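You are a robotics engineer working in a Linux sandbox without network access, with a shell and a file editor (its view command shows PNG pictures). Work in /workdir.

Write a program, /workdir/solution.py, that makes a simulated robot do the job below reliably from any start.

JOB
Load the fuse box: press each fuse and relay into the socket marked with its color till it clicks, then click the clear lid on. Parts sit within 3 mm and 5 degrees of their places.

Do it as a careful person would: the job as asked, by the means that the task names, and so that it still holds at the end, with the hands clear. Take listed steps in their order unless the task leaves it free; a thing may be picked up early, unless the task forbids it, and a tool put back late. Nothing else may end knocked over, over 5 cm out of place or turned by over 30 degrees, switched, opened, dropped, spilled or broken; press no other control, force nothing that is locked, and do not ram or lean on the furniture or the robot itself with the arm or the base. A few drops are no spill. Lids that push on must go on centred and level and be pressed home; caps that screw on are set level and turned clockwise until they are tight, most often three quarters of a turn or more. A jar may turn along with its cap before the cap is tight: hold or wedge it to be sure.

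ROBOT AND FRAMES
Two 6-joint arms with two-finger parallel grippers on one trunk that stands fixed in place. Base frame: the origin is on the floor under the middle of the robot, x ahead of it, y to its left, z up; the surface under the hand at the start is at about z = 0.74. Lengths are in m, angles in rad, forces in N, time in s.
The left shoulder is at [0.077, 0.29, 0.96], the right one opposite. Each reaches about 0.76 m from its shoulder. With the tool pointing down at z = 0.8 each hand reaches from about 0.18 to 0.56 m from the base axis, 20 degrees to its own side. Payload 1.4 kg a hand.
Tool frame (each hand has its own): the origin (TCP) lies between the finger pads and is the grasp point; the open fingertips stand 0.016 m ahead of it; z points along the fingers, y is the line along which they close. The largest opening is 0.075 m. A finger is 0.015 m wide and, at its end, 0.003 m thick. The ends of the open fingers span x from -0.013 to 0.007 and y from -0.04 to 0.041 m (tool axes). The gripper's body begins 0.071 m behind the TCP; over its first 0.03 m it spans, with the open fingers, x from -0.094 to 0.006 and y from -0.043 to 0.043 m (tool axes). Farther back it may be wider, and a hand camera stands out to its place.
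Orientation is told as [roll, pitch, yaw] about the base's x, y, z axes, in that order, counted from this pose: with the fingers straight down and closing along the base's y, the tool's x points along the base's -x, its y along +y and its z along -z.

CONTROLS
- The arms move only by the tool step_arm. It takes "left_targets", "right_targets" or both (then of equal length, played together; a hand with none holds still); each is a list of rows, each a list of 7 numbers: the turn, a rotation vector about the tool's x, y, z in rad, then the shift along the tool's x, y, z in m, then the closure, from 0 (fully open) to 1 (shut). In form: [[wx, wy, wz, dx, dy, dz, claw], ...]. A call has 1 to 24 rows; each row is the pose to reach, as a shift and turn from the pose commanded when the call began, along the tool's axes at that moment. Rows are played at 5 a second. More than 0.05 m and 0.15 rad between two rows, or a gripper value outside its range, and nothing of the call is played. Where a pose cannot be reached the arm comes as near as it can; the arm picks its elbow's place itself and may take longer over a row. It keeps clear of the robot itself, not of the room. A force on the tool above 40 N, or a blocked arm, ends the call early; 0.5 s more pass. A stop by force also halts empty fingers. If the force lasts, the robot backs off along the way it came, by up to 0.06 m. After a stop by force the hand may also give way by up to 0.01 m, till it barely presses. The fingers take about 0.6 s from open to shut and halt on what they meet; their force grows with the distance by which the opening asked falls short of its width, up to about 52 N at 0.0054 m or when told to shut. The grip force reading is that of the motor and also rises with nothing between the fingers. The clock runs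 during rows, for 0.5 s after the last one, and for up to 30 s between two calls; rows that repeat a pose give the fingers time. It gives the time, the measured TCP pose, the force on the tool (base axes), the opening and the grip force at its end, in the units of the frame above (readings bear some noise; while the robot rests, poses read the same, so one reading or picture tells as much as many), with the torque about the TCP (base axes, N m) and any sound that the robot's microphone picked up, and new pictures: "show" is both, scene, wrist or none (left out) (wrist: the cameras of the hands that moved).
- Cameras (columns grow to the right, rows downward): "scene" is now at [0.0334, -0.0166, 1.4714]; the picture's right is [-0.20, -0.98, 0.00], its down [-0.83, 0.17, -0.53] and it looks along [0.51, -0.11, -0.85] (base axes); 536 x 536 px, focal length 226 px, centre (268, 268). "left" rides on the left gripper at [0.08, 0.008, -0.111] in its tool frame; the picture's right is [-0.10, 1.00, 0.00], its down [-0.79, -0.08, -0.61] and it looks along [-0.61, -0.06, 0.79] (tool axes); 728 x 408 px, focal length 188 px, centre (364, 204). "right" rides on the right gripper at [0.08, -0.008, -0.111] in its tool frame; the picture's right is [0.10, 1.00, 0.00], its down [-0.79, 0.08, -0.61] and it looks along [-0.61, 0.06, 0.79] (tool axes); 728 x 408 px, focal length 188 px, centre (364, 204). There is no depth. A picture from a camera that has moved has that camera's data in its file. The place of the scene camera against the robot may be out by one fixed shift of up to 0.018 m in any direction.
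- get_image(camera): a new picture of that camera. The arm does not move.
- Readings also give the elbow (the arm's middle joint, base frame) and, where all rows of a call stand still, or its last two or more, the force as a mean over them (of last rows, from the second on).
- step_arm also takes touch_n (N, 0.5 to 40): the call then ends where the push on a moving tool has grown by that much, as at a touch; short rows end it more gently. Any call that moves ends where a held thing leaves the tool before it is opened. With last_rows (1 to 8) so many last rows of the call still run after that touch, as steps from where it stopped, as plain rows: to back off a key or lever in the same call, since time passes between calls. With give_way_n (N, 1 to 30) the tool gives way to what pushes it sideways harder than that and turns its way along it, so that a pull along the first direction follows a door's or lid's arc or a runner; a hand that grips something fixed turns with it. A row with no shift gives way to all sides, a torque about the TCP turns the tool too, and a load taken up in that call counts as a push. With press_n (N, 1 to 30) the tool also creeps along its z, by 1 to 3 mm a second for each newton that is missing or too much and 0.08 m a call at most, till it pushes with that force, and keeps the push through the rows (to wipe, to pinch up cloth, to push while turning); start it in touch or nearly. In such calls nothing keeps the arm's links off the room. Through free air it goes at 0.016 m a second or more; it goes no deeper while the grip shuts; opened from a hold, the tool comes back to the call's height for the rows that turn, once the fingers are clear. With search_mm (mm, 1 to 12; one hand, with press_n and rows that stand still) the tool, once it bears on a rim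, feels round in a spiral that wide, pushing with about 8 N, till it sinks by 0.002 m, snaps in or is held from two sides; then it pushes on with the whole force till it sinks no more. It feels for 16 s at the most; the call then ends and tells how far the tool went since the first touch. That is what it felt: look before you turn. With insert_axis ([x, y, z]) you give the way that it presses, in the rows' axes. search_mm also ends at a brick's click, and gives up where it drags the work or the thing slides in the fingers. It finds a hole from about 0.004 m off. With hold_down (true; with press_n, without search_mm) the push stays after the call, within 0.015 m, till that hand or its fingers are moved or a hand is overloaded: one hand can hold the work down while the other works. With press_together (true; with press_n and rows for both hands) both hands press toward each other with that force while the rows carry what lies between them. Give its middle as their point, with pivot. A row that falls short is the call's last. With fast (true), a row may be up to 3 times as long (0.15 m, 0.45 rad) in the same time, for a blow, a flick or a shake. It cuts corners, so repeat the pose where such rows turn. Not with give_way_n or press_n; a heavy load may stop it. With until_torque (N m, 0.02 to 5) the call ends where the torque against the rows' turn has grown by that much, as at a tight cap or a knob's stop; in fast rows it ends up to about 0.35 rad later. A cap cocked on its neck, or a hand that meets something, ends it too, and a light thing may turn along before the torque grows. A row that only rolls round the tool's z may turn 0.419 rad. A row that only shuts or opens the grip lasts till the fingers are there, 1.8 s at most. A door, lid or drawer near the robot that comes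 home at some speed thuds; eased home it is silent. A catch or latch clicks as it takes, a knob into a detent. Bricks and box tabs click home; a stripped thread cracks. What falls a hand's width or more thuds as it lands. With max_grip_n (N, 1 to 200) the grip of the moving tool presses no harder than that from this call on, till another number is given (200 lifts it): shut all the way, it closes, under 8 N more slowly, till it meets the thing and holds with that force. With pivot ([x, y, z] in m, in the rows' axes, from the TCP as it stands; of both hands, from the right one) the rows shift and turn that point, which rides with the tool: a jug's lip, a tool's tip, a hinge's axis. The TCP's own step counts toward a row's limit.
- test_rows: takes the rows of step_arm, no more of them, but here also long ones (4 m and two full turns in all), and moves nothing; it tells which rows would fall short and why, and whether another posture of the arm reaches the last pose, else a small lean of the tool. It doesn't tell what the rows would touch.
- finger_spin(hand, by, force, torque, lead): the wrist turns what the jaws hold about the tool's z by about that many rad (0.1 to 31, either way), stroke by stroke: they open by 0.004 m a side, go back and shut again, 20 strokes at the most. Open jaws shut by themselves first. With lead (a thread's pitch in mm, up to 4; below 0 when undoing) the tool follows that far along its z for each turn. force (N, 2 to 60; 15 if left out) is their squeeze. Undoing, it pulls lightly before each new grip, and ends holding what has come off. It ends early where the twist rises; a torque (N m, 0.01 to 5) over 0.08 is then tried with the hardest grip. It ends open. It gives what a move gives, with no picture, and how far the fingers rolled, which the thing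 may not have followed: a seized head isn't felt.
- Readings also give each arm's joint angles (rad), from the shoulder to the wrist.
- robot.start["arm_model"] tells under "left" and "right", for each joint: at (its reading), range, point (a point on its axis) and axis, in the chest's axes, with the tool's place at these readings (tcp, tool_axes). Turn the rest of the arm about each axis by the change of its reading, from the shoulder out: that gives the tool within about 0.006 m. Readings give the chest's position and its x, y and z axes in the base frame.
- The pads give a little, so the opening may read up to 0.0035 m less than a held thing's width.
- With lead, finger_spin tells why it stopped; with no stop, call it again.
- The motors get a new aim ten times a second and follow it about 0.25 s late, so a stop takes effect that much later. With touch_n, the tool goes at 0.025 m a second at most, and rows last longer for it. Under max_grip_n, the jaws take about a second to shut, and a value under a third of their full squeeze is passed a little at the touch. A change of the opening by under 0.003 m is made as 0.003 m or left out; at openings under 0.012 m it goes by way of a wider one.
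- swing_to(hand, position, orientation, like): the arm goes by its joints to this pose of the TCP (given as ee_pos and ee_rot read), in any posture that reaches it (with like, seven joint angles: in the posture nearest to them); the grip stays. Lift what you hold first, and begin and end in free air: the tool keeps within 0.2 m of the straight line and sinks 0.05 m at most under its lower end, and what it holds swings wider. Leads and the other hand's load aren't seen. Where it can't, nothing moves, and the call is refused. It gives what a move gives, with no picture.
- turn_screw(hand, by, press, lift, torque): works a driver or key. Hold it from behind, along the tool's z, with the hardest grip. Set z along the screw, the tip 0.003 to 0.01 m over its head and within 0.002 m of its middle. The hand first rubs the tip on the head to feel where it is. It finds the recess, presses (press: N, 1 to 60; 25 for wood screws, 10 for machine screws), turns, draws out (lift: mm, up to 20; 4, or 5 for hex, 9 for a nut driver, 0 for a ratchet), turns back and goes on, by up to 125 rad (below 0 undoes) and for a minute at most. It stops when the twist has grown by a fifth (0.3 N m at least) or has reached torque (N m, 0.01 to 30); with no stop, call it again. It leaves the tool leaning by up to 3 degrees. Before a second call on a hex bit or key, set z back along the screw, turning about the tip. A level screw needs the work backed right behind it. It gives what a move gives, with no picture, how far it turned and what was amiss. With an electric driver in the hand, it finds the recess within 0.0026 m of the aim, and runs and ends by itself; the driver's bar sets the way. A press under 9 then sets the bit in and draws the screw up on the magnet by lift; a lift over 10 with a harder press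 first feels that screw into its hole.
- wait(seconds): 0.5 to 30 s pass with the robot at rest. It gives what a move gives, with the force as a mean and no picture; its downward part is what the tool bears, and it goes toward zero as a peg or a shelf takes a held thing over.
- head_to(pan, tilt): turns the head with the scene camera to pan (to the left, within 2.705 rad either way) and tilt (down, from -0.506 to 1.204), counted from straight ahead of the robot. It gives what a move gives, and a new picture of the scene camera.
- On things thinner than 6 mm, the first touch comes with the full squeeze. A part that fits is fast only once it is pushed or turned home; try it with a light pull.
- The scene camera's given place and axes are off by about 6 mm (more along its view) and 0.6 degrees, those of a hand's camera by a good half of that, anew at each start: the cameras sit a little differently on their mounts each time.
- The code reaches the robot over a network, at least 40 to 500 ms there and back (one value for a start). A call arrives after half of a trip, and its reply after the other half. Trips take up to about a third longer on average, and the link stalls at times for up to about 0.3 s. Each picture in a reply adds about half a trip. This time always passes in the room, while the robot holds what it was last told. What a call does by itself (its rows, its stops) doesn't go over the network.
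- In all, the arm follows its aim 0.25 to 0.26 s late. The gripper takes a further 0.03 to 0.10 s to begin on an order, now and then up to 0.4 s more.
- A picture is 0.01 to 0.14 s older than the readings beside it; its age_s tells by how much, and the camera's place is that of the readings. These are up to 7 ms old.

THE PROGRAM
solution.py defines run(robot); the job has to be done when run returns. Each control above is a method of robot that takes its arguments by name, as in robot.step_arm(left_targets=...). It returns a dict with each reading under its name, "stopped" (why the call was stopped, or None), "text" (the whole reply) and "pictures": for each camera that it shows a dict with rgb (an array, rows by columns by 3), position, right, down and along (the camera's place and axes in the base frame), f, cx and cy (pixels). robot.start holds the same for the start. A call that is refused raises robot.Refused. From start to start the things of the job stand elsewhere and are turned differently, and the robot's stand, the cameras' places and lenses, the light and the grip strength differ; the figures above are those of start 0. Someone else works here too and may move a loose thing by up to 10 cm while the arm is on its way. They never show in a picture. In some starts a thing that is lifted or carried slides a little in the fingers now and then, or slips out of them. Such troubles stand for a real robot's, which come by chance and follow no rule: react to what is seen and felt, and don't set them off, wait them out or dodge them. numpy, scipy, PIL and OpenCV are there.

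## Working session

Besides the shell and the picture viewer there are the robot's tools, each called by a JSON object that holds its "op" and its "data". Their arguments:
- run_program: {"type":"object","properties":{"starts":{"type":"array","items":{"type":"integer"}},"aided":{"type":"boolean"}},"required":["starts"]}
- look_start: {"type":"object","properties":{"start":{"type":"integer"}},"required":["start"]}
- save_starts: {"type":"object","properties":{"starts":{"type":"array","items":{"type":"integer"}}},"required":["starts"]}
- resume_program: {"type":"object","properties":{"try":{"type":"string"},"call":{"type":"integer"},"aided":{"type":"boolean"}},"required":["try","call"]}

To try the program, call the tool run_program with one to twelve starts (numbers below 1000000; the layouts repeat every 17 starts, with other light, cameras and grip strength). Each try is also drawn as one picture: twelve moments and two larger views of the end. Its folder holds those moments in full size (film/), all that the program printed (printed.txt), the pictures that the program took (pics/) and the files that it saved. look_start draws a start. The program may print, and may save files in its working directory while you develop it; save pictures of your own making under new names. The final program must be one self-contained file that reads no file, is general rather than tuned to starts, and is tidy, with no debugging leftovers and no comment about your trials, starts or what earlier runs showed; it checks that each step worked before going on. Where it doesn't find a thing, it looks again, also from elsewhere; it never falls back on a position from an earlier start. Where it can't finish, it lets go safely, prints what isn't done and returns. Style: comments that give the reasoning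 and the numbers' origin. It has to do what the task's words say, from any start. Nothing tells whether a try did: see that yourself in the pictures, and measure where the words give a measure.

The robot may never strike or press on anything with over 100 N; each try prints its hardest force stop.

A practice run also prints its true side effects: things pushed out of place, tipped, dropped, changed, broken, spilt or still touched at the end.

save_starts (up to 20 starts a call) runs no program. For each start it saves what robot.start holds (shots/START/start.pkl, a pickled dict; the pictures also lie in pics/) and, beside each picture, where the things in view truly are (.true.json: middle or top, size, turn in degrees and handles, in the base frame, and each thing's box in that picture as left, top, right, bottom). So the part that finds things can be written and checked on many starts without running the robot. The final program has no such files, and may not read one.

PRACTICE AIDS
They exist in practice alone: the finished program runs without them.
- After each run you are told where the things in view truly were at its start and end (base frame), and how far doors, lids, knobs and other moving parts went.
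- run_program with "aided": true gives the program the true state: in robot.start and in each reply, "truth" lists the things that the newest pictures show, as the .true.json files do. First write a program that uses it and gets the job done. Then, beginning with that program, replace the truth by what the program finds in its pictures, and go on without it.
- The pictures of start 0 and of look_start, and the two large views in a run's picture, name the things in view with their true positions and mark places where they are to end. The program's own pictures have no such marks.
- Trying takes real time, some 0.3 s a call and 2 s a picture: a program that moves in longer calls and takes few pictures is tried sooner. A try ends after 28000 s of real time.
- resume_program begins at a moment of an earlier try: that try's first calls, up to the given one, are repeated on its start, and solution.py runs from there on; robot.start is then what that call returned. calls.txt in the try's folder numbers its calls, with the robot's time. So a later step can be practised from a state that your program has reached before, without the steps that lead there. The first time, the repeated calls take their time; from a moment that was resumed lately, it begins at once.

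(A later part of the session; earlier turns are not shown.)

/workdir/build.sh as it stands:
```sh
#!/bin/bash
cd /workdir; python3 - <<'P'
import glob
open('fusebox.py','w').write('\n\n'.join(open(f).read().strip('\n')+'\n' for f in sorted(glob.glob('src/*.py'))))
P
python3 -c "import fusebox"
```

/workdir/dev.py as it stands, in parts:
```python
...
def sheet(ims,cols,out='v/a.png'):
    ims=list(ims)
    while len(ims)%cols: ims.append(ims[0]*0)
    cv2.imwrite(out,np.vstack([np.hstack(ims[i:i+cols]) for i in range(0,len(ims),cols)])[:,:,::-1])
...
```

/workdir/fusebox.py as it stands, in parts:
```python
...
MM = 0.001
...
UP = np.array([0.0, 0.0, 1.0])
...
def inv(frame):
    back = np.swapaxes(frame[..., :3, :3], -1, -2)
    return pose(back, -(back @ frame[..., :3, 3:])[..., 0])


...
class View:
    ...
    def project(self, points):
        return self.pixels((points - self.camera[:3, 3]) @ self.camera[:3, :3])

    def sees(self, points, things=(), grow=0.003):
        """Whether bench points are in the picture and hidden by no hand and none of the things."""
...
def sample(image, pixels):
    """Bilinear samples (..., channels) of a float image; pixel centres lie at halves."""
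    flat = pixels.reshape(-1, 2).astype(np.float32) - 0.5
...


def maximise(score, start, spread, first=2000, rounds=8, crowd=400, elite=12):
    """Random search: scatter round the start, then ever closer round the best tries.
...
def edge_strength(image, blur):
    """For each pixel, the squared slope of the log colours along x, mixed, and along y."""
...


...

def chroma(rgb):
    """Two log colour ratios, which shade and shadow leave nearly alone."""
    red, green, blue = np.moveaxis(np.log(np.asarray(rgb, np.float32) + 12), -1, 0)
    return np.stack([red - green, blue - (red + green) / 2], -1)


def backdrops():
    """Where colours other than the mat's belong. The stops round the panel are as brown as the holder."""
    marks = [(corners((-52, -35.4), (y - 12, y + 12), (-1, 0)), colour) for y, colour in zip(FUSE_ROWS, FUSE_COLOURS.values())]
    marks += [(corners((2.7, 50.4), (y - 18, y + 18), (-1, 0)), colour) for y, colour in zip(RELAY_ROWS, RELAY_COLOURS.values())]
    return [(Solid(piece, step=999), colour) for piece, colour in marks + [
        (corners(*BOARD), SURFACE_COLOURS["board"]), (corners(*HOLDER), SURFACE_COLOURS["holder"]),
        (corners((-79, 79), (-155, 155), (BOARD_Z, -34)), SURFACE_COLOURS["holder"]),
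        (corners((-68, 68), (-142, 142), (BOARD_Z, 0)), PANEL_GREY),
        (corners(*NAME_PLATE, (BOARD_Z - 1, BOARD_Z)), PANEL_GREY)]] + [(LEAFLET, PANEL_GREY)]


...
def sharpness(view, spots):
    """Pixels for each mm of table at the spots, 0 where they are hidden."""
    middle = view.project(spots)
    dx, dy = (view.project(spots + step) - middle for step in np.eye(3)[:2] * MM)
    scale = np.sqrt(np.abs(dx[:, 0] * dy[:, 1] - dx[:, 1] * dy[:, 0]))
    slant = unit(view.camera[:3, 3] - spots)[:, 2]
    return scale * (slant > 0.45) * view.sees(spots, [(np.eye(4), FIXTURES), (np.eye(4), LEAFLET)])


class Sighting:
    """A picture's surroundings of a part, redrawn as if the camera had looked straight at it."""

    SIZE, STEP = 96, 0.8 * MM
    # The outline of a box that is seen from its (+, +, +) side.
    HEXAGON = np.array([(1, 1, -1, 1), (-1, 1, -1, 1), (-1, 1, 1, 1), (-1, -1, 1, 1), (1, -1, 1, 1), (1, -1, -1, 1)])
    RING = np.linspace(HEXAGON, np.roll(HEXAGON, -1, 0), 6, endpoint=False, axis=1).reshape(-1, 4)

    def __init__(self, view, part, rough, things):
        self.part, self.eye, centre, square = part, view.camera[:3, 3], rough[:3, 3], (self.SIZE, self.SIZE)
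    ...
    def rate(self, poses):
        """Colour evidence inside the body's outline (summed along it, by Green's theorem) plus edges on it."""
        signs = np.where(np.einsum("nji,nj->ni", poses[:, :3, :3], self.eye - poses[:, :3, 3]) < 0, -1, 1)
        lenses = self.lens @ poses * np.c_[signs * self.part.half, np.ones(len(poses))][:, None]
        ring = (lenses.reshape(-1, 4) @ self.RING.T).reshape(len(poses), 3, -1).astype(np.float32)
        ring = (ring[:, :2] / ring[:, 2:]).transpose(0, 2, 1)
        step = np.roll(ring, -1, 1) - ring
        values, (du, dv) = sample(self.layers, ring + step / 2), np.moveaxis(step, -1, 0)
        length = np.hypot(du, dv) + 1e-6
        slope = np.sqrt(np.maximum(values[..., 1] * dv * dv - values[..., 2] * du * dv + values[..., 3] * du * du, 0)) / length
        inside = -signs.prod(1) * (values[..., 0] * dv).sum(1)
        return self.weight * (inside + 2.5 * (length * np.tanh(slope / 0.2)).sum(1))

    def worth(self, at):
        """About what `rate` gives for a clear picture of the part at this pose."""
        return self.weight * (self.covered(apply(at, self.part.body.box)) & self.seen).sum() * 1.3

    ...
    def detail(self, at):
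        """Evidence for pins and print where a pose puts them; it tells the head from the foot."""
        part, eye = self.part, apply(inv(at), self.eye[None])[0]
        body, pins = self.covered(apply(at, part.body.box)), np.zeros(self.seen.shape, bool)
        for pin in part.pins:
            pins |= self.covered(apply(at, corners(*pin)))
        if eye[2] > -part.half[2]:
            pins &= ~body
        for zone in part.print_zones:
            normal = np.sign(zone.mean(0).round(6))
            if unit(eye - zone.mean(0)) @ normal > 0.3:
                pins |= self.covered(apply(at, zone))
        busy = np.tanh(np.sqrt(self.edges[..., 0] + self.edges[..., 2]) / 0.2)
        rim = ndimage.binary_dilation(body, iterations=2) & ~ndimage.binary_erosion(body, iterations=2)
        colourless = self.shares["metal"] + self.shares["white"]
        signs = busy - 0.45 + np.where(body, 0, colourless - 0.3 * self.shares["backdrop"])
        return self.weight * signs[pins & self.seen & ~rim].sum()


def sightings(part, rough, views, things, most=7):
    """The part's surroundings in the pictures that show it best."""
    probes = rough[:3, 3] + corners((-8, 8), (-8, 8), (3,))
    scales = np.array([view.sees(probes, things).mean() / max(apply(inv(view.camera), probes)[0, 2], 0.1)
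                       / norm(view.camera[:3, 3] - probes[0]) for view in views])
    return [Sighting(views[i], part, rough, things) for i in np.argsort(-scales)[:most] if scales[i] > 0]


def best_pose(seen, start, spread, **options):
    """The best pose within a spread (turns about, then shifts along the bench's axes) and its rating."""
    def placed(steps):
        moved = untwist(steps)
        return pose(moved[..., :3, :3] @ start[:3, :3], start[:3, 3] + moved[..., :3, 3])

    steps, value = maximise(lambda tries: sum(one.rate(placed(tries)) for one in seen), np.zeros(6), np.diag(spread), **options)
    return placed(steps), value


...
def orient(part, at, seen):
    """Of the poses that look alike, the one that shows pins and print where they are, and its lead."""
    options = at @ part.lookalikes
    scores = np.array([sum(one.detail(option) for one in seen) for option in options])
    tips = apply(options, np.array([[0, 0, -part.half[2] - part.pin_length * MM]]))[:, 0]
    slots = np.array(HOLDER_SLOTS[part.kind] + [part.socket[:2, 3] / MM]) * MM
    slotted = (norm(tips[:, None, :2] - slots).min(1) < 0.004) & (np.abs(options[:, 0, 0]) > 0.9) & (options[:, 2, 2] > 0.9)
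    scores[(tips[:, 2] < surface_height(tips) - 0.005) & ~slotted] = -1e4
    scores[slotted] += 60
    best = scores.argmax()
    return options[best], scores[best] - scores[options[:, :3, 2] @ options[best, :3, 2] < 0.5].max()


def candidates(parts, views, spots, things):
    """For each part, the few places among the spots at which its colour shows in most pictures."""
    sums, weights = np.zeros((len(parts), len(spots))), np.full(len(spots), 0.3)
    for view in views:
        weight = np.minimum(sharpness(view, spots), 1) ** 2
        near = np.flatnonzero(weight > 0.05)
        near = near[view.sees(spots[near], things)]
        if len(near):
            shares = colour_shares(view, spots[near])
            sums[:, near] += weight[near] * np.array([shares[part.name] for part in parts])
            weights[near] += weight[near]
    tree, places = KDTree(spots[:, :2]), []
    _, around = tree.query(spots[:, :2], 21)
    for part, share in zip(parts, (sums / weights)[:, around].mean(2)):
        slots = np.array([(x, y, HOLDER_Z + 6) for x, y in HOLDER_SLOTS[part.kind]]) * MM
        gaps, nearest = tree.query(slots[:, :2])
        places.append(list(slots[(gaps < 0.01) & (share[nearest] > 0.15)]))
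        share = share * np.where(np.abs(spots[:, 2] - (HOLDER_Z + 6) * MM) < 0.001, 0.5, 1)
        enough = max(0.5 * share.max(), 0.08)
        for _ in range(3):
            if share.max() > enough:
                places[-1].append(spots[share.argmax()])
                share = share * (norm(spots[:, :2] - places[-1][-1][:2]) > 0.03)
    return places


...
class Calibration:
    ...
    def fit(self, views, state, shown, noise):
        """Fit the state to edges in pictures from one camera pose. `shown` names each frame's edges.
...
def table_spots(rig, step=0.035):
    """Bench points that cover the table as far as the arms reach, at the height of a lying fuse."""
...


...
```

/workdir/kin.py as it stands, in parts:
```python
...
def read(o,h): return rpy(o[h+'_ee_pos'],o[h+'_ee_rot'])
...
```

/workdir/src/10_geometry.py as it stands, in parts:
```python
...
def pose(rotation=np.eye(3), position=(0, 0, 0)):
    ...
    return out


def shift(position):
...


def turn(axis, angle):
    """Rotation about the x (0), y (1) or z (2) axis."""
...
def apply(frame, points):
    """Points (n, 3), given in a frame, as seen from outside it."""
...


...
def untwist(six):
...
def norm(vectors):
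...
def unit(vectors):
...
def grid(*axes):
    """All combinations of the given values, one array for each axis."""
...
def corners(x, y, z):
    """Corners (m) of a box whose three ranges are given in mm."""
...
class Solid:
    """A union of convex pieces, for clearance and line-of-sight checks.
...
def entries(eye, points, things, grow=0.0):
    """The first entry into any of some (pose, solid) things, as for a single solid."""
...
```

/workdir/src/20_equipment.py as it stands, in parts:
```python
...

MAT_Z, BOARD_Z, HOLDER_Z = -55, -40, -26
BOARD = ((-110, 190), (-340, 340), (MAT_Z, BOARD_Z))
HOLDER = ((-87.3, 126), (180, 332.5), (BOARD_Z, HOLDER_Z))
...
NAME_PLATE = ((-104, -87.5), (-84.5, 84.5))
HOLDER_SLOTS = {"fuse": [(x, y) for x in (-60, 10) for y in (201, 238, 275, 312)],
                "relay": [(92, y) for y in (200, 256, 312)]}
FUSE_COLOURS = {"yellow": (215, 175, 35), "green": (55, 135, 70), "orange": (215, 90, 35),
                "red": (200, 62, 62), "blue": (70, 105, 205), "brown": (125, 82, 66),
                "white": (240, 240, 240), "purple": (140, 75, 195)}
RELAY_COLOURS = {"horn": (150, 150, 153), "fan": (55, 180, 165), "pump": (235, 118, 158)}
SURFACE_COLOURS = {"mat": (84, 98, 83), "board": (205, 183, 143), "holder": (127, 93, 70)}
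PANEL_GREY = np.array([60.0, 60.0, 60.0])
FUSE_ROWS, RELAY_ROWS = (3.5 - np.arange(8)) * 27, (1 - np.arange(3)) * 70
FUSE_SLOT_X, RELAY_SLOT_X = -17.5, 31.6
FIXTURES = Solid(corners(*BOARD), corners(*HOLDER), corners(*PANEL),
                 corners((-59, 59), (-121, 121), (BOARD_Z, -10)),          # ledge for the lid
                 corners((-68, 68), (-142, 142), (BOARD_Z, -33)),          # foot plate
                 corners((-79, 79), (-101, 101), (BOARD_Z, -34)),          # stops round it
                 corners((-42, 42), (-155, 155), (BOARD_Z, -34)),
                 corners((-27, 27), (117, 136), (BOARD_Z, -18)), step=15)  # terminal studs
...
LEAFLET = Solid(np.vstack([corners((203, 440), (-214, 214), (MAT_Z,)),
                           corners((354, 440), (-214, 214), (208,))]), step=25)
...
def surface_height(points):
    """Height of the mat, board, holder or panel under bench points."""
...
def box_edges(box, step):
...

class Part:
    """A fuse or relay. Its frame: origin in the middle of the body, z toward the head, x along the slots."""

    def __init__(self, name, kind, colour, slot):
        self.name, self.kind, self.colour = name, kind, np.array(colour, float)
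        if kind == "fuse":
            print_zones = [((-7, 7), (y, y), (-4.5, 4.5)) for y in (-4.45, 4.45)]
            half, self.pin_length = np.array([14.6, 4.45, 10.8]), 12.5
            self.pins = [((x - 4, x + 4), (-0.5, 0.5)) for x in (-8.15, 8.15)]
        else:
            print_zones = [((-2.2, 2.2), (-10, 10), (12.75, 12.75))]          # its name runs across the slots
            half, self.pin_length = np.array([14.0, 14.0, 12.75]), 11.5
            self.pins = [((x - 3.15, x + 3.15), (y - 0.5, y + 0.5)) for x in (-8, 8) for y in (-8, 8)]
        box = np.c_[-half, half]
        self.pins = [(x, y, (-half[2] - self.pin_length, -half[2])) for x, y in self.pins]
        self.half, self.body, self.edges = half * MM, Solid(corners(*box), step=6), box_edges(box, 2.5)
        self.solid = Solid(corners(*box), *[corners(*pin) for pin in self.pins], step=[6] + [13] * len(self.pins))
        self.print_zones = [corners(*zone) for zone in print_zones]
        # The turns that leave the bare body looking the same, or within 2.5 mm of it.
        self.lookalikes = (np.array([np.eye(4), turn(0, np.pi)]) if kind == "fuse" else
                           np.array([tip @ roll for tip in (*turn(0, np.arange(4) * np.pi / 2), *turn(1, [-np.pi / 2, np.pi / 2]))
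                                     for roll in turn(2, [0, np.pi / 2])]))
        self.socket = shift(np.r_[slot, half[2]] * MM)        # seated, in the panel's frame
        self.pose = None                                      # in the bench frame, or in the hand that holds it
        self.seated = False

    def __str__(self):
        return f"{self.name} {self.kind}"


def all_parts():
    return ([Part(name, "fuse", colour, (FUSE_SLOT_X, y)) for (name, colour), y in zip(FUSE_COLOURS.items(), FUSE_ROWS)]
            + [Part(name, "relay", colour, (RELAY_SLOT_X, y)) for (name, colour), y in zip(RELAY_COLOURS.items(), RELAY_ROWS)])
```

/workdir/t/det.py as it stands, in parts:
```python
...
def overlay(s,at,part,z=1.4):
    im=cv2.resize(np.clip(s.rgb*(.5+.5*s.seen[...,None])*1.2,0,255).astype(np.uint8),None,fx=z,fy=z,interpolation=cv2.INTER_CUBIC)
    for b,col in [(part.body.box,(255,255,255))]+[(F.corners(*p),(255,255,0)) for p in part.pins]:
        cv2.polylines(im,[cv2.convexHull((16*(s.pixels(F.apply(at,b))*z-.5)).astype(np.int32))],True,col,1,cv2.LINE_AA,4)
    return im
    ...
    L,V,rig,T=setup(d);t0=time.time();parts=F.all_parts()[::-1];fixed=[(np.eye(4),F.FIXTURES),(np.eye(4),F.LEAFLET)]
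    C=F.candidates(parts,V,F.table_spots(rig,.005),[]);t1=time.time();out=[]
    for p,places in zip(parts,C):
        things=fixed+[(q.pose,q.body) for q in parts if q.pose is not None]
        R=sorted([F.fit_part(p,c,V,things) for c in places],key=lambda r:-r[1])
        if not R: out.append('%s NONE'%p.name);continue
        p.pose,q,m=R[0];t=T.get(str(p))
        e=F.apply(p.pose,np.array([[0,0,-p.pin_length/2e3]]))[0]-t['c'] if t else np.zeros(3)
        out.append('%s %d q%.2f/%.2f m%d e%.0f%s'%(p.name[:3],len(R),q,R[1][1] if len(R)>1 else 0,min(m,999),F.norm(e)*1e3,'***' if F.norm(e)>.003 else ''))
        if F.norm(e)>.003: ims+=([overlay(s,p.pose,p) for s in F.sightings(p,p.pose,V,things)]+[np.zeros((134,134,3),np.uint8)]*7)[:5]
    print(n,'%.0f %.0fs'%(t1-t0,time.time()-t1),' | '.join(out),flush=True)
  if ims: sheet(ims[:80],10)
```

View /workdir/v/a.png

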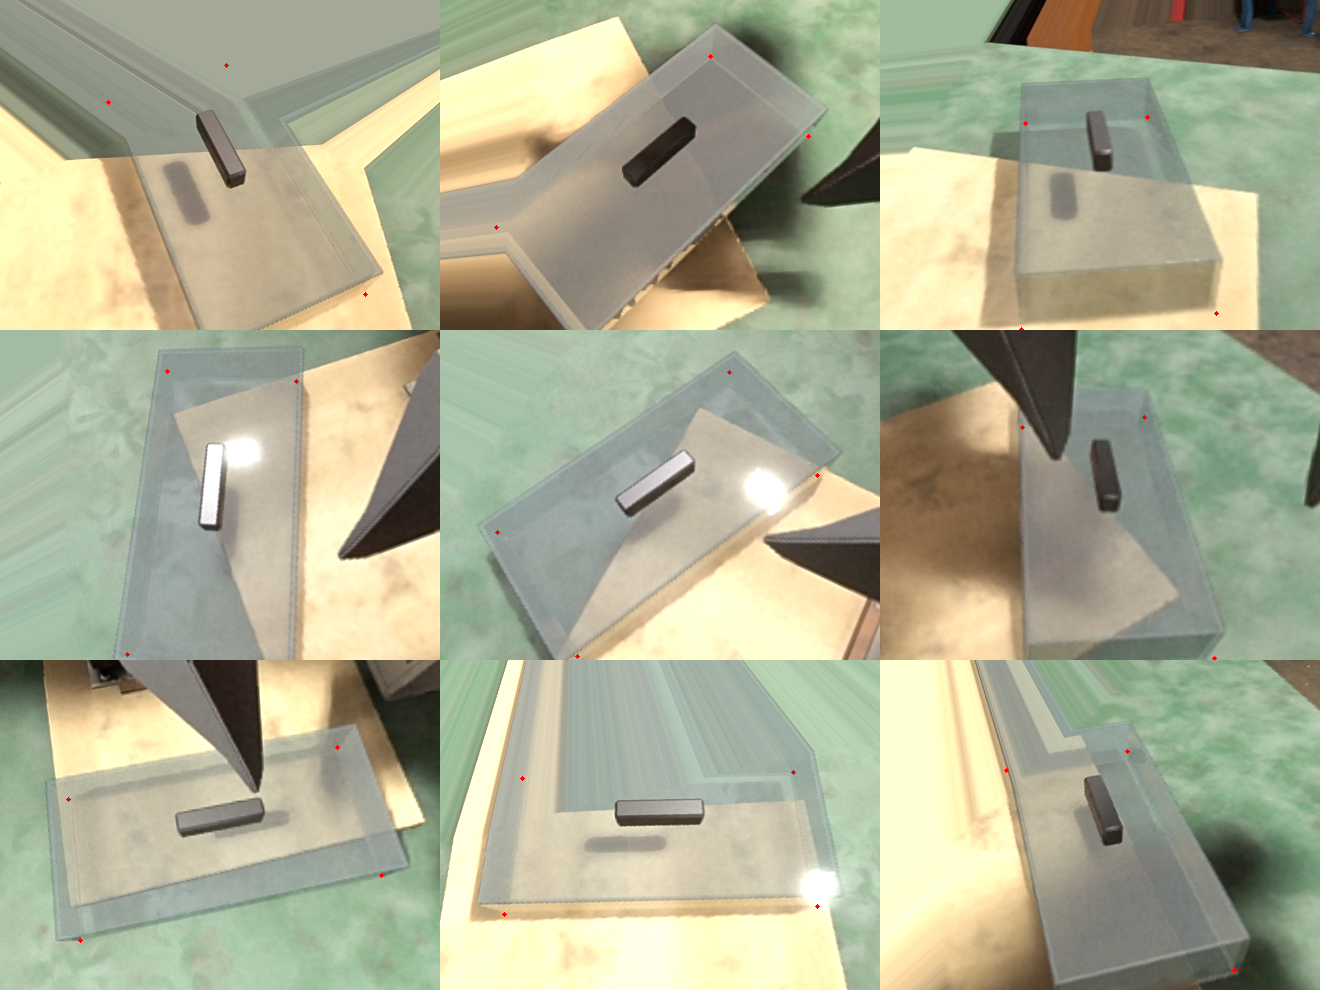

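```bash
cd /workdir; python3 - <<'E'
s=open('src/20_equipment.py').read()
a=s.index('class Part:')
s=s[:a]+'''class Part:
    """A fuse, a relay or the lid. Its frame is the panel's when it is seated, moved to the middle of its body."""

    def __init__(self, name, kind, colour, slot):
        self.name, self.kind, self.colour = name, kind, np.array(colour, float)
        # `lookalikes` are the turns that leave the bare body looking the same, or within 2.5 mm of it.
        if kind == "fuse":
            half, self.pin_length, self.lookalikes = np.array([14.6, 4.45, 10.8]), 12.5, turn(0, [0, np.pi])
            pins = [((x - 4, x + 4), (-0.5, 0.5)) for x in (-8.15, 8.15)]
            self.print_zones = [corners((-7, 7), (y,), (-4.5, 4.5)) for y in (-4.45, 4.45)]
        elif kind == "relay":
            half, self.pin_length = np.array([14.0, 14.0, 12.75]), 11.5
            tips = np.vstack([turn(0, np.arange(4) * np.pi / 2), turn(1, [-np.pi / 2, np.pi / 2])])
            self.lookalikes = np.vstack([tips, tips @ turn(2, np.pi / 2)])
            pins = [((x - 3.15, x + 3.15), (y - 0.5, y + 0.5)) for x in (-8, 8) for y in (-8, 8)]
            self.print_zones = [corners((-2.2, 2.2), (-10, 10), (half[2],))]      # its name runs across the slots
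        else:
            half, self.pin_length, self.lookalikes = np.array([59.0, 121.0, 25.0]), 0, np.eye(4)[None]
            pins, self.print_zones = [], []
        box, step = np.c_[-half, half], half.max() / 6
        self.pins = [corners(x, y, (-half[2] - self.pin_length, -half[2])) for x, y in pins]
        self.half, self.body, self.edges = half * MM, Solid(corners(*box), step=2.5 * step), box_edges(box, step ** 0.7)
        extras = [corners(*HANDLE)] if kind == "lid" else self.pins
        self.solid = Solid(corners(*box), *extras, step=[min(2.5 * step, 15)] + [13] * len(extras))
        self.tip = np.array([[0, 0, -half[2] - self.pin_length]]) * MM
        self.socket = shift((np.array(slot) + half * UP) * MM)        # seated, in the panel's frame
        self.pose = None                                              # in the bench frame, or in the hand that holds it
        self.seated = False

    def __str__(self):
        return f"{self.name} {self.kind}"


def all_parts():
    return ([Part(name, "fuse", colour, (FUSE_SLOT_X, y, 0)) for (name, colour), y in zip(FUSE_COLOURS.items(), FUSE_ROWS)]
            + [Part(name, "relay", colour, (RELAY_SLOT_X, y, 0)) for (name, colour), y in zip(RELAY_COLOURS.items(), RELAY_ROWS)]
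            + [Part("clear", "lid", PANEL_GREY, (0, 0, LEDGE_Z))])
'''
s=s.replace('MAT_Z, BOARD_Z, HOLDER_Z = -55, -40, -26','MAT_Z, BOARD_Z, HOLDER_Z, LEDGE_Z = -55, -40, -26, -10')
s=s.replace('(BOARD_Z, -10)),          # ledge','(BOARD_Z, LEDGE_Z)),      # ledge')
s=s.replace('HOLDER_SLOTS = {','HANDLE = ((-6, 6), (-25, 25), (25, 37))                    # in the lid\'s own frame\nHOLDER_SLOTS = {').replace('(200, 256, 312)]}','(200, 256, 312)], "lid": []}')
open('src/20_equipment.py','w').write(s)
E
cat > src/35_parts.py <<'E'
# ---------------------------------------------------------------- finding the parts

def chroma(rgb):
    """Two log colour ratios, which shade and shadow leave nearly alone."""
    red, green, blue = np.moveaxis(np.log(np.asarray(rgb, np.float32) + 12), -1, 0)
    return np.stack([red - green, blue - (red + green) / 2], -1)


def backdrops():
    """Where colours other than the mat's belong. The stops round the panel are as brown as the holder."""
    marks = [(corners((-52, -35.4), (y - 12, y + 12), (-1, 0)), colour) for y, colour in zip(FUSE_ROWS, FUSE_COLOURS.values())]
    marks += [(corners((2.7, 50.4), (y - 18, y + 18), (-1, 0)), colour) for y, colour in zip(RELAY_ROWS, RELAY_COLOURS.values())]
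    return [([(np.eye(4), Solid(piece, step=999))], colour) for piece, colour in marks + [
        (corners(*HOLDER), SURFACE_COLOURS["holder"]), (LEAFLET.points, PANEL_GREY),
        (corners((-79, 79), (-155, 155), (BOARD_Z, -34)), SURFACE_COLOURS["holder"]),
        (corners((-68, 68), (-142, 142), (BOARD_Z, 0)), PANEL_GREY),
        (corners(*NAME_PLATE, (BOARD_Z - 1, BOARD_Z)), PANEL_GREY)]]


BACKDROPS, BOARD_ONLY = backdrops(), [(np.eye(4), Solid(corners(*BOARD), step=999))]


def colour_evidence(view, points):
    """How much the pixels at which bench points show speak for (+1) or against (-1) each part, and for bare "metal"."""
    rgb = sample(view.smooth, view.project(points))
    seen, eye = chroma(rgb) - view.cast.astype(np.float32), view.camera[:3, 3]
    # Surfaces keep their chroma to about 0.035; grain adds to that in the dark.
    spread = (0.035 + 0.07 * norm(seen)) ** 2 + (2.5 / (rgb.mean(-1) + 5)) ** 2

    def likeness(colour, palest, deepest):
        full = chroma(colour)
        depth = np.clip(seen @ full / (full @ full + 1e-6), palest, deepest)
        return (1 + ((seen - depth[:, None] * full) ** 2).sum(1) / spread / 6) ** -3

    board, plain = np.isfinite(entries(eye, points, BOARD_ONLY, 0.001)), rgb.max(1) < 250
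    backdrop = np.maximum(likeness(SURFACE_COLOURS["mat"], 0.8, 1.2), board * likeness(SURFACE_COLOURS["board"], 0.7, 1.3))
    for things, colour in BACKDROPS + [([(view.camera @ frame, solid) for frame, solid in view.hands], PANEL_GREY)]:
        there = np.isfinite(entries(eye, points, things, 0.002))
        if there.any():
            backdrop, plain = np.maximum(backdrop, there * likeness(colour, 0.7, 1.3)), plain & ~there
    # Gloss and print make a part look paler than it is, and shade makes colourless things look warm.
    likes = {name: likeness(colour, 0.6, 1.4) for name, colour in (FUSE_COLOURS | RELAY_COLOURS).items()}
    likes["white"] = likes["horn"] = likes["metal"] = likeness(SURFACE_COLOURS["holder"], -0.1, 0.25)
    evidence = {}
    for name, own in likes.items():
        rival = np.max([backdrop] + [like * (0.3 if like is likes["metal"] else 1) for like in likes.values() if like is not own], 0)
        evidence[name] = (own - rival - 0.005) / (own + rival + 0.01)
    # The lid turns the mat or the board under it bluer by 0.1 to 0.2.
    bare = np.where(board, chroma(SURFACE_COLOURS["board"])[1], chroma(SURFACE_COLOURS["mat"])[1])
    evidence["clear"] = np.where(plain, np.tanh((seen[:, 1] - bare - 0.06) / 0.04), -0.3)
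    return evidence


def sharpness(view, spots):
    """Pixels for each mm of table at the spots, 0 where they are hidden."""
    middle = view.project(spots)
    dx, dy = (view.project(spots + step) - middle for step in np.eye(3)[:2] * MM)
    scale = np.sqrt(np.abs(dx[:, 0] * dy[:, 1] - dx[:, 1] * dy[:, 0]))
    slant = unit(view.camera[:3, 3] - spots)[:, 2]
    return scale * (slant > 0.45) * view.sees(spots, [(np.eye(4), FIXTURES), (np.eye(4), LEAFLET)])


class Sighting:
    """A picture's surroundings of a part, redrawn as if the camera had looked straight at it."""

    SIZE = 96
    # The outline of a box that is seen from its (+, +, +) side.
    HEXAGON = np.array([(1, 1, -1, 1), (-1, 1, -1, 1), (-1, 1, 1, 1), (-1, -1, 1, 1), (1, -1, 1, 1), (1, -1, -1, 1)])
    RING = np.linspace(HEXAGON, np.roll(HEXAGON, -1, 0), 6, endpoint=False, axis=1).reshape(-1, 4)

    def __init__(self, view, part, rough, things):
        self.part, self.eye, centre, square = part, view.camera[:3, 3], rough[:3, 3], (self.SIZE, self.SIZE)
        ahead, distance, step = unit(centre - self.eye), norm(centre - self.eye), (4.5 if part.kind == "lid" else 0.8) * MM
        right = unit(np.cross(view.camera[:3, 1], ahead))
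        axes, focal = np.c_[right, np.cross(ahead, right), ahead], distance / step
        self.lens = np.array([[focal, 0, self.SIZE / 2], [0, focal, self.SIZE / 2], [0, 0, 1]]) @ inv(pose(axes, self.eye))[:3]
        v, u = grid(*[np.arange(self.SIZE) + 0.5 - self.SIZE / 2] * 2)
        rays = np.c_[u * step, v * step, 0 * u + distance] @ axes.T
        # A pixel tells nothing if something lies in front of where the part would be.
        level = np.where(rays[:, 2] * ahead[2] > 0, ahead[2] * distance / (rays[:, 2] + 1e-12), 1)
        depth = np.minimum(np.clip(level, 1 - 35 * step / distance, 1), entries(self.eye, self.eye + rays, [(rough, part.body)]))
        points = self.eye + rays * depth[:, None]
        self.seen = view.sees(points, things, 0.0007).reshape(square)
        self.rgb = sample(view.smooth, view.project(points)).reshape(*square, 3)
        evidence = colour_evidence(view, points)
        self.own, self.metal = ((evidence[name].reshape(square) * self.seen).astype(np.float32) for name in (part.name, "metal"))
        # A part's colour ends at its outline, so a wide patch of that colour counts for half.
        patch = self.own - 0.5 * np.maximum(cv2.GaussianBlur(self.own, (0, 0), 12), 0)
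        edges = edge_strength(self.rgb, 1.2)
        self.slope = np.sqrt(edges[..., 0] + edges[..., 2])
        ridges = edges * (self.seen / (ndimage.maximum_filter(self.slope, 5) ** 2 + 0.1 ** 2))[..., None]
        self.layers = np.dstack([np.cumsum(patch, 1) - patch / 2, ridges]).astype(np.float32)
        self.weight = min(view.focal * MM / ((centre - self.eye) @ view.camera[:3, 2]), 1.5) ** 1.5

    def pixels(self, points):
        spot = points @ self.lens[:, :3].T + self.lens[:, 3]
        return spot[..., :2] / spot[..., 2:]

    def rate(self, poses, nudges=np.zeros(2)):
        """Colour evidence inside the body's outline (summed along it, by Green's theorem) plus edges on it."""
        signs = np.where(np.einsum("nji,nj->ni", poses[:, :3, :3], self.eye - poses[:, :3, 3]) < 0, -1, 1)
        lenses = self.lens @ poses * np.c_[signs * self.part.half, np.ones(len(poses))][:, None]
        ring = (lenses.reshape(-1, 4) @ self.RING.T).reshape(len(poses), 3, -1).astype(np.float32)
        ring = (ring[:, :2] / ring[:, 2:]).transpose(0, 2, 1)
        step = np.roll(ring, -1, 1) - ring
        values, (du, dv) = sample(self.layers, ring + step / 2 + nudges[..., None, :]), np.moveaxis(step, -1, 0)
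        ridge = (values[..., 1] * dv * dv - values[..., 2] * du * dv + values[..., 3] * du * du) / (np.hypot(du, dv) + 1e-6)
        return self.weight * (4 * ridge - signs.prod(1)[:, None] * values[..., 0] * dv).sum(1)

    def recentre(self, at, pixels):
        """Allow for an error of the camera's pose: shift the picture by about that many pixels to fit."""
        nudges = np.stack(grid(*[np.linspace(-2, 2, 17)] * 2), -1)
        best = nudges[np.argmax(self.rate(at[None], nudges * pixels) - 15 * self.weight * norm(nudges) ** 2)]
        self.lens[:2] += np.outer(best * pixels, self.lens[2])

    def covered(self, points):
        mask = np.zeros(self.seen.shape, np.uint8)
        cv2.fillConvexPoly(mask, cv2.convexHull((16 * self.pixels(points) - 8).astype(np.int32)), 1, shift=4)
        return mask > 0

    def worth(self, at):
        """About what `rate` gives for a clear picture of the part at this pose."""
        return self.weight * (self.covered(apply(at, self.part.body.box)) & self.seen).sum()

    def detail(self, at):
        """Evidence for pins and print where a pose puts them; it tells the head from the foot."""
        part, eye = self.part, apply(inv(at), self.eye[None])[0]
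        body, marked = self.covered(apply(at, part.body.box)), np.zeros(self.seen.shape, bool)
        for pin in part.pins:
            marked |= self.covered(apply(at, pin)) & (~body | (eye[2] < -part.half[2]))
        for zone in part.print_zones:
            if unit(eye - zone.mean(0)) @ unit(zone.mean(0)) > 0.3:
                marked |= self.covered(apply(at, zone))
        rim = ndimage.binary_dilation(body, iterations=2) & ~ndimage.binary_erosion(body, iterations=2)
        signs = np.tanh(self.slope / 0.25) - 0.4 + np.where(body, 0, 0.4 * self.metal + 0.15)
        return self.weight * signs[marked & self.seen & ~rim].sum()


def sightings(part, rough, views, things, most=6):
    """The part's surroundings in the pictures that show it best."""
    probes = rough[:3, 3] + corners((-1, 0, 1), (-1, 0, 1), (0.4,)) * np.median(part.half) / MM
    scales = np.array([view.sees(probes, things).mean() ** 2 / max(apply(inv(view.camera), probes)[4, 2], 0.1)
                       / norm(view.camera[:3, 3] - probes[4]) for view in views])
    return [Sighting(views[i], part, rough, things) for i in np.argsort(-scales)[:most] if scales[i] > 0.1 * scales.max()]


def best_pose(seen, start, spread, **options):
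    """The best pose within a spread (turns about, then shifts along the bench's axes) and its rating."""
    def placed(steps):
        moved = untwist(steps)
        return pose(moved[..., :3, :3] @ start[:3, :3], start[:3, 3] + moved[..., :3, 3])

    steps, value = maximise(lambda tries: sum(one.rate(placed(tries)) for one in seen), np.zeros(6), np.diag(spread), **options)
    return placed(steps), value


def lay(part, at):
    """A pose squared up and set down on the surface under it."""
    axis = np.abs(at[2, :3]).argmax()
    up = at[:3, axis] * np.sign(at[2, axis])
    level = untwist(np.r_[unit(np.cross(up, UP)) * np.arccos(min(up[2], 1)), 0, 0, 0]) @ pose(at[:3, :3])
    return shift([*at[:2, 3], surface_height(at[None, :3, 3])[0] + part.half[axis]]) @ level


def fit_part(part, place, views, things, slack):
    """How a part lies at about this place: its pose, how well that fits (up to 1) and how sure its direction is.

    `slack` is how far (pixels of a sighting) the pictures may disagree.
    """
    seen, size = sightings(part, shift(place), views, things), np.median(part.half)
    if not seen:
        return shift(place), 0.0, 0.0
    rests = {"fuse": [turn(0, np.pi / 2), np.eye(4), turn(1, np.pi / 2)], "relay": [turn(0, np.pi / 2)], "lid": [np.eye(4)]}
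    tries = [best_pose(seen, lay(part, shift(place) @ rest), (0, 0, 1.0, size / 2, size / 2, 0), first=600, rounds=6, crowd=80, elite=7)
             for rest in rests[part.kind]]
    # A part may lean on an edge or on another part, but that has to fit clearly better.
    starts = [best_pose(seen, start, np.r_[0.25, 0.25, 0.2, [size / 4] * 3], first=700, rounds=5, crowd=120)
              for start, _ in sorted(tries, key=lambda item: -item[1])[:2]]
    start = max(starts, key=lambda item: item[1])[0]
    seen = sightings(part, start, views, things)
    for one in seen:
        one.recentre(start, slack)
    free, free_value = best_pose(seen, start, np.r_[[0.1] * 3, [size / 8] * 3], first=300, crowd=120)
    flat, flat_value = best_pose(seen, lay(part, free), (0, 0, 0.1, size / 8, size / 8, 0), first=100, rounds=5, crowd=60, elite=5)
    worth = sum(one.worth(free) for one in seen) + 300
    leaning = free_value - flat_value > 0.03 * worth
    at, lead = orient(part, free if leaning else flat, seen)
    return at, (free_value if leaning else flat_value) / worth, lead


def orient(part, at, seen):
    """Of the poses that look alike, the one that shows pins and print where they are, and its lead."""
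    options = at @ part.lookalikes
    scores = np.array([sum(one.detail(option) for one in seen) for option in options])
    tips = apply(options, part.tip)[:, 0]
    slots = np.array(HOLDER_SLOTS[part.kind] + [part.socket[:2, 3] / MM]) * MM
    slotted = (norm(tips[:, None, :2] - slots).min(1) < 0.005) & (np.abs(options[:, 0, 0]) > 0.9) & (options[:, 2, 2] > 0.9)
    scores += np.where(slotted, 150, -1e3 * (tips[:, 2] < surface_height(tips) - 0.006))
    best = scores.argmax()
    return options[best], scores[best] - scores[options[:, :3, 2] @ options[best, :3, 2] < 0.5].max(initial=-1e3)


def candidates(parts, views, spots, things):
    """For each part, the few places among the spots at which its colour shows in most pictures."""
    sums, weights = np.zeros((len(parts), len(spots))), np.full(len(spots), 0.2)
    for view in views:
        weight = np.minimum(sharpness(view, spots), 1) ** 2
        near = np.flatnonzero(weight > 0.05)
        near = near[view.sees(spots[near], things)]
        if len(near):
            evidence = colour_evidence(view, spots[near])
            sums[:, near] += weight[near] * (np.array([evidence[part.name] for part in parts]) + 1) / 2
            weights[near] += weight[near]
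    places, cells = [], tuple(np.round((spots[:, :2] - spots[:, :2].min(0)) / SPOT_STEP).astype(int).T)
    for part, share in zip(parts, sums / weights):
        chart = np.zeros(np.max(cells, 1) + 1)
        chart[cells] = share
        share = ndimage.gaussian_filter(chart, 0.6 * np.median(part.half) / SPOT_STEP, mode="constant")[cells]
        slots = [norm(spots[:, :2] - np.array(slot) * MM).argmin() for slot in HOLDER_SLOTS[part.kind]]
        found = [i for i in slots if share[i] > 0.2 and surface_height(spots[None, i])[0] == HOLDER_Z * MM]
        share[surface_height(spots) == HOLDER_Z * MM] *= 0.5       # there the brown fuse's colour is everywhere
        enough = max(0.6 * share.max(), 0.1)
        for _ in range(3):
            share[(norm(spots[:, None, :2] - spots[found, :2]) < 2 * part.half.max()).any(1)] = 0
            found += [share.argmax()] if share.max() > enough else []
        places.append(spots[found])
    return places
E
python3 - <<'E'
s=open('/workdir/src/35_parts.py').read()
s=s.replace('def chroma(rgb):','SPOT_STEP = 0.005\n\n\ndef chroma(rgb):')
open('/workdir/src/35_parts.py','w').write(s)
s=open('/workdir/t/det.py').read()
s=s.replace("[(F.corners(*p),(255,255,0)) for p in part.pins]","[(p,(255,255,0)) for p in part.pins+part.print_zones[:1]]")
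s=s.replace("C=F.candidates(parts,V,F.table_spots(rig,.005),[]);t1=time.time();out=[]\n    for p,places in zip(parts,C):\n",
"spots=F.table_spots(rig,.005);C=F.candidates(parts[:1],V,spots,[]);t1=time.time();out=[];parts.sort(key=lambda p:p.name in('white','brown'))\n    for i,p in enumerate(parts):\n        if i==1: C+=F.candidates(parts[1:],V,spots,[(parts[0].pose,parts[0].body)])\n        places=C[i]\n")
s=s.replace("F.fit_part(p,c,V,things)","F.fit_part(p,c,V,things,1.5)").replace("[[0,0,-p.pin_length/2e3]]","[[0,0,-p.pin_length/2e3+.006*(p.kind=='lid')]]").replace(">.003",">.0045")
s=s.replace("out.append('%s %d q","if F.norm(e)>.0045 or q<.4 or m<60 or (len(R)>1 and R[1][1]>.7*q): out.append('%s %d q")
open('/workdir/t/det.py','w').write(s)
E
./build.sh; (./py t/det.py 0 1 2 3 4 5 6 7 > /tmp/a.txt; cp v/a.png v/b.png) & sleep 20; ./py t/det.py 9 10 11 12 13 14 15 > /tmp/b.txt; cp v/a.png v/c.png; wait; cat /tmp/a.txt /tmp/b.txt
```

```text
0 1 19s cle 1 q0.67/0.00 m0 e0 | pum 1 q0.53/0.00 m149 e5*** | fan 1 q0.39/0.00 m14 e6*** | hor 3 q0.70/0.24 m39 e6*** | ora 1 q0.71/0.00 m189 e5*** | yel 1 q0.93/0.00 m272 e5*** | whi 3 q0.82/0.68 m999 e1 | bro 11 q0.22/0.14 m941 e107***
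1 1 16s cle 1 q0.62/0.00 m0 e0 | pum 2 q0.75/0.67 m357 e1 | fan 2 q0.51/0.51 m73 e2 | hor 3 q0.58/0.49 m210 e2 | bro 9 q0.47/0.43 m865 e404***
2 0 12s pum 3 q0.55/0.52 m92 e6*** | fan 1 q0.33/0.00 m23 e8*** | hor 3 q0.57/0.54 m166 e8*** | red 1 q0.60/0.00 m75 e13*** | gre 1 q0.12/0.00 m928 e15*** | whi 3 q0.74/0.67 m145 e8*** | bro 10 q0.55/0.14 m999 e327***
9 1 16s fan 3 q0.57/0.56 m10 e9*** | hor 3 q0.45/0.38 m54 e269*** | ora 1 q0.34/0.00 m98 e3 | yel 2 q0.84/-0.36 m911 e12*** | bro 10 q0.22/0.18 m14 e12***
10 0 11s ora 1 q0.60/0.00 m0 e2 | gre 1 q0.30/0.00 m433 e3 | yel 1 q0.95/0.00 m138 e6*** | whi 3 q0.57/0.53 m280 e7*** | bro 10 q0.39/0.37 m889 e117***Traceback (most recent call last):
  File "/workdir/t/det.py", line 28, in <module>
    R=sorted([F.fit_part(p,c,V,things,1.5) for c in places],key=lambda r:-r[1])
              ~~~~~~~~~~^^^^^^^^^^^^^^^^^^
  File "/workdir/fusebox.py", line 777, in fit_part
    free, free_value = best_pose(seen, start, np.r_[[0.1] * 3, [size / 8] * 3], first=300, crowd=120)
                       ~~~~~~~~~^^^^^^^^^^^^^^^^^^^^^^^^^^^^^^^^^^^^^^^^^^^^^^^^^^^^^^^^^^^^^^^^^^^^^
  File "/workdir/fusebox.py", line 747, in best_pose
    steps, value = maximise(lambda tries: sum(one.rate(placed(tries)) for one in seen), np.zeros(6), np.diag(spread), **options)
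                   ~~~~~~~~^^^^^^^^^^^^^^^^^^^^^^^^^^^^^^^^^^^^^^^^^^^^^^^^^^^^^^^^^^^^^^^^^^^^^^^^^^^^^^^^^^^^^^^^^^^^^^^^^^^^^
  File "/workdir/fusebox.py", line 486, in maximise
    values = np.concatenate([score(tries[i:i + 2000]) for i in range(0, len(tries), 2000)])
ValueError: zero-dimensional arrays cannot be concatenated
Traceback (most recent call last):
  File "/workdir/t/det.py", line 28, in <module>
    R=sorted([F.fit_part(p,c,V,things,1.5) for c in places],key=lambda r:-r[1])
              ~~~~~~~~~~^^^^^^^^^^^^^^^^^^
  File "/workdir/fusebox.py", line 777, in fit_part
    free, free_value = best_pose(seen, start, np.r_[[0.1] * 3, [size / 8] * 3], first=300, crowd=120)
                       ~~~~~~~~~^^^^^^^^^^^^^^^^^^^^^^^^^^^^^^^^^^^^^^^^^^^^^^^^^^^^^^^^^^^^^^^^^^^^^
  File "/workdir/fusebox.py", line 747, in best_pose
    steps, value = maximise(lambda tries: sum(one.rate(placed(tries)) for one in seen), np.zeros(6), np.diag(spread), **options)
                   ~~~~~~~~^^^^^^^^^^^^^^^^^^^^^^^^^^^^^^^^^^^^^^^^^^^^^^^^^^^^^^^^^^^^^^^^^^^^^^^^^^^^^^^^^^^^^^^^^^^^^^^^^^^^^
  File "/workdir/fusebox.py", line 486, in maximise
    values = np.concatenate([score(tries[i:i + 2000]) for i in range(0, len(tries), 2000)])
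ValueError: zero-dimensional arrays cannot be concatenated
```

```bash
cd /workdir; python3 - <<'E'
s=open('/workdir/src/35_parts.py').read()
s=s.replace("    seen = sightings(part, start, views, things)\n    for one","    seen = sightings(part, start, views, things) or seen\n    for one")
open('/workdir/src/35_parts.py','w').write(s)
s=open('/workdir/t/det.py').read()
s=s.replace("if F.norm(e)>.0045: ims+=([overlay(s,p.pose,p) for s in F.sightings(p,p.pose,V,things)]+[np.zeros((134,134,3),np.uint8)]*7)[:5]",
"""if F.norm(e)>.0045:
            at=p.pose if F.norm(e)<.03 else F.shift(t['c'])
            ims+=([overlay(s,p.pose,p) for s in F.sightings(p,at,V,things)]+[np.zeros((134,134,3),np.uint8)]*7)[:5]
            cv2.putText(ims[-5],'%d %s %s'%(n,p.name[:3],(e*1e3).round().astype(int)),(0,12),0,.38,(0,255,255),1)""")
s=s.replace("sheet(ims[:80],10)","sheet(ims[:90],10,'v/d%s.png'%sys.argv[1])")
open('/workdir/t/det.py','w').write(s)
E
./build.sh; ./py t/det.py 0 1 2 > /tmp/a.txt & ./py t/det.py 9 10 11 > /tmp/b.txt; wait; tail -1 /tmp/b.txt
```

```text
11 1 10s pum 1 q0.42/0.00 m44 e1 | hor 4 q0.60/0.52 m160 e2 | blu 1 q0.67/0.00 m54 e2 | red 1 q0.35/0.00 m522 e1 | ora 1 q0.20/0.00 m71 e3 | whi 3 q0.70/0.34 m531 e9*** | bro 10 q0.31/0.24 m107 e3
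```

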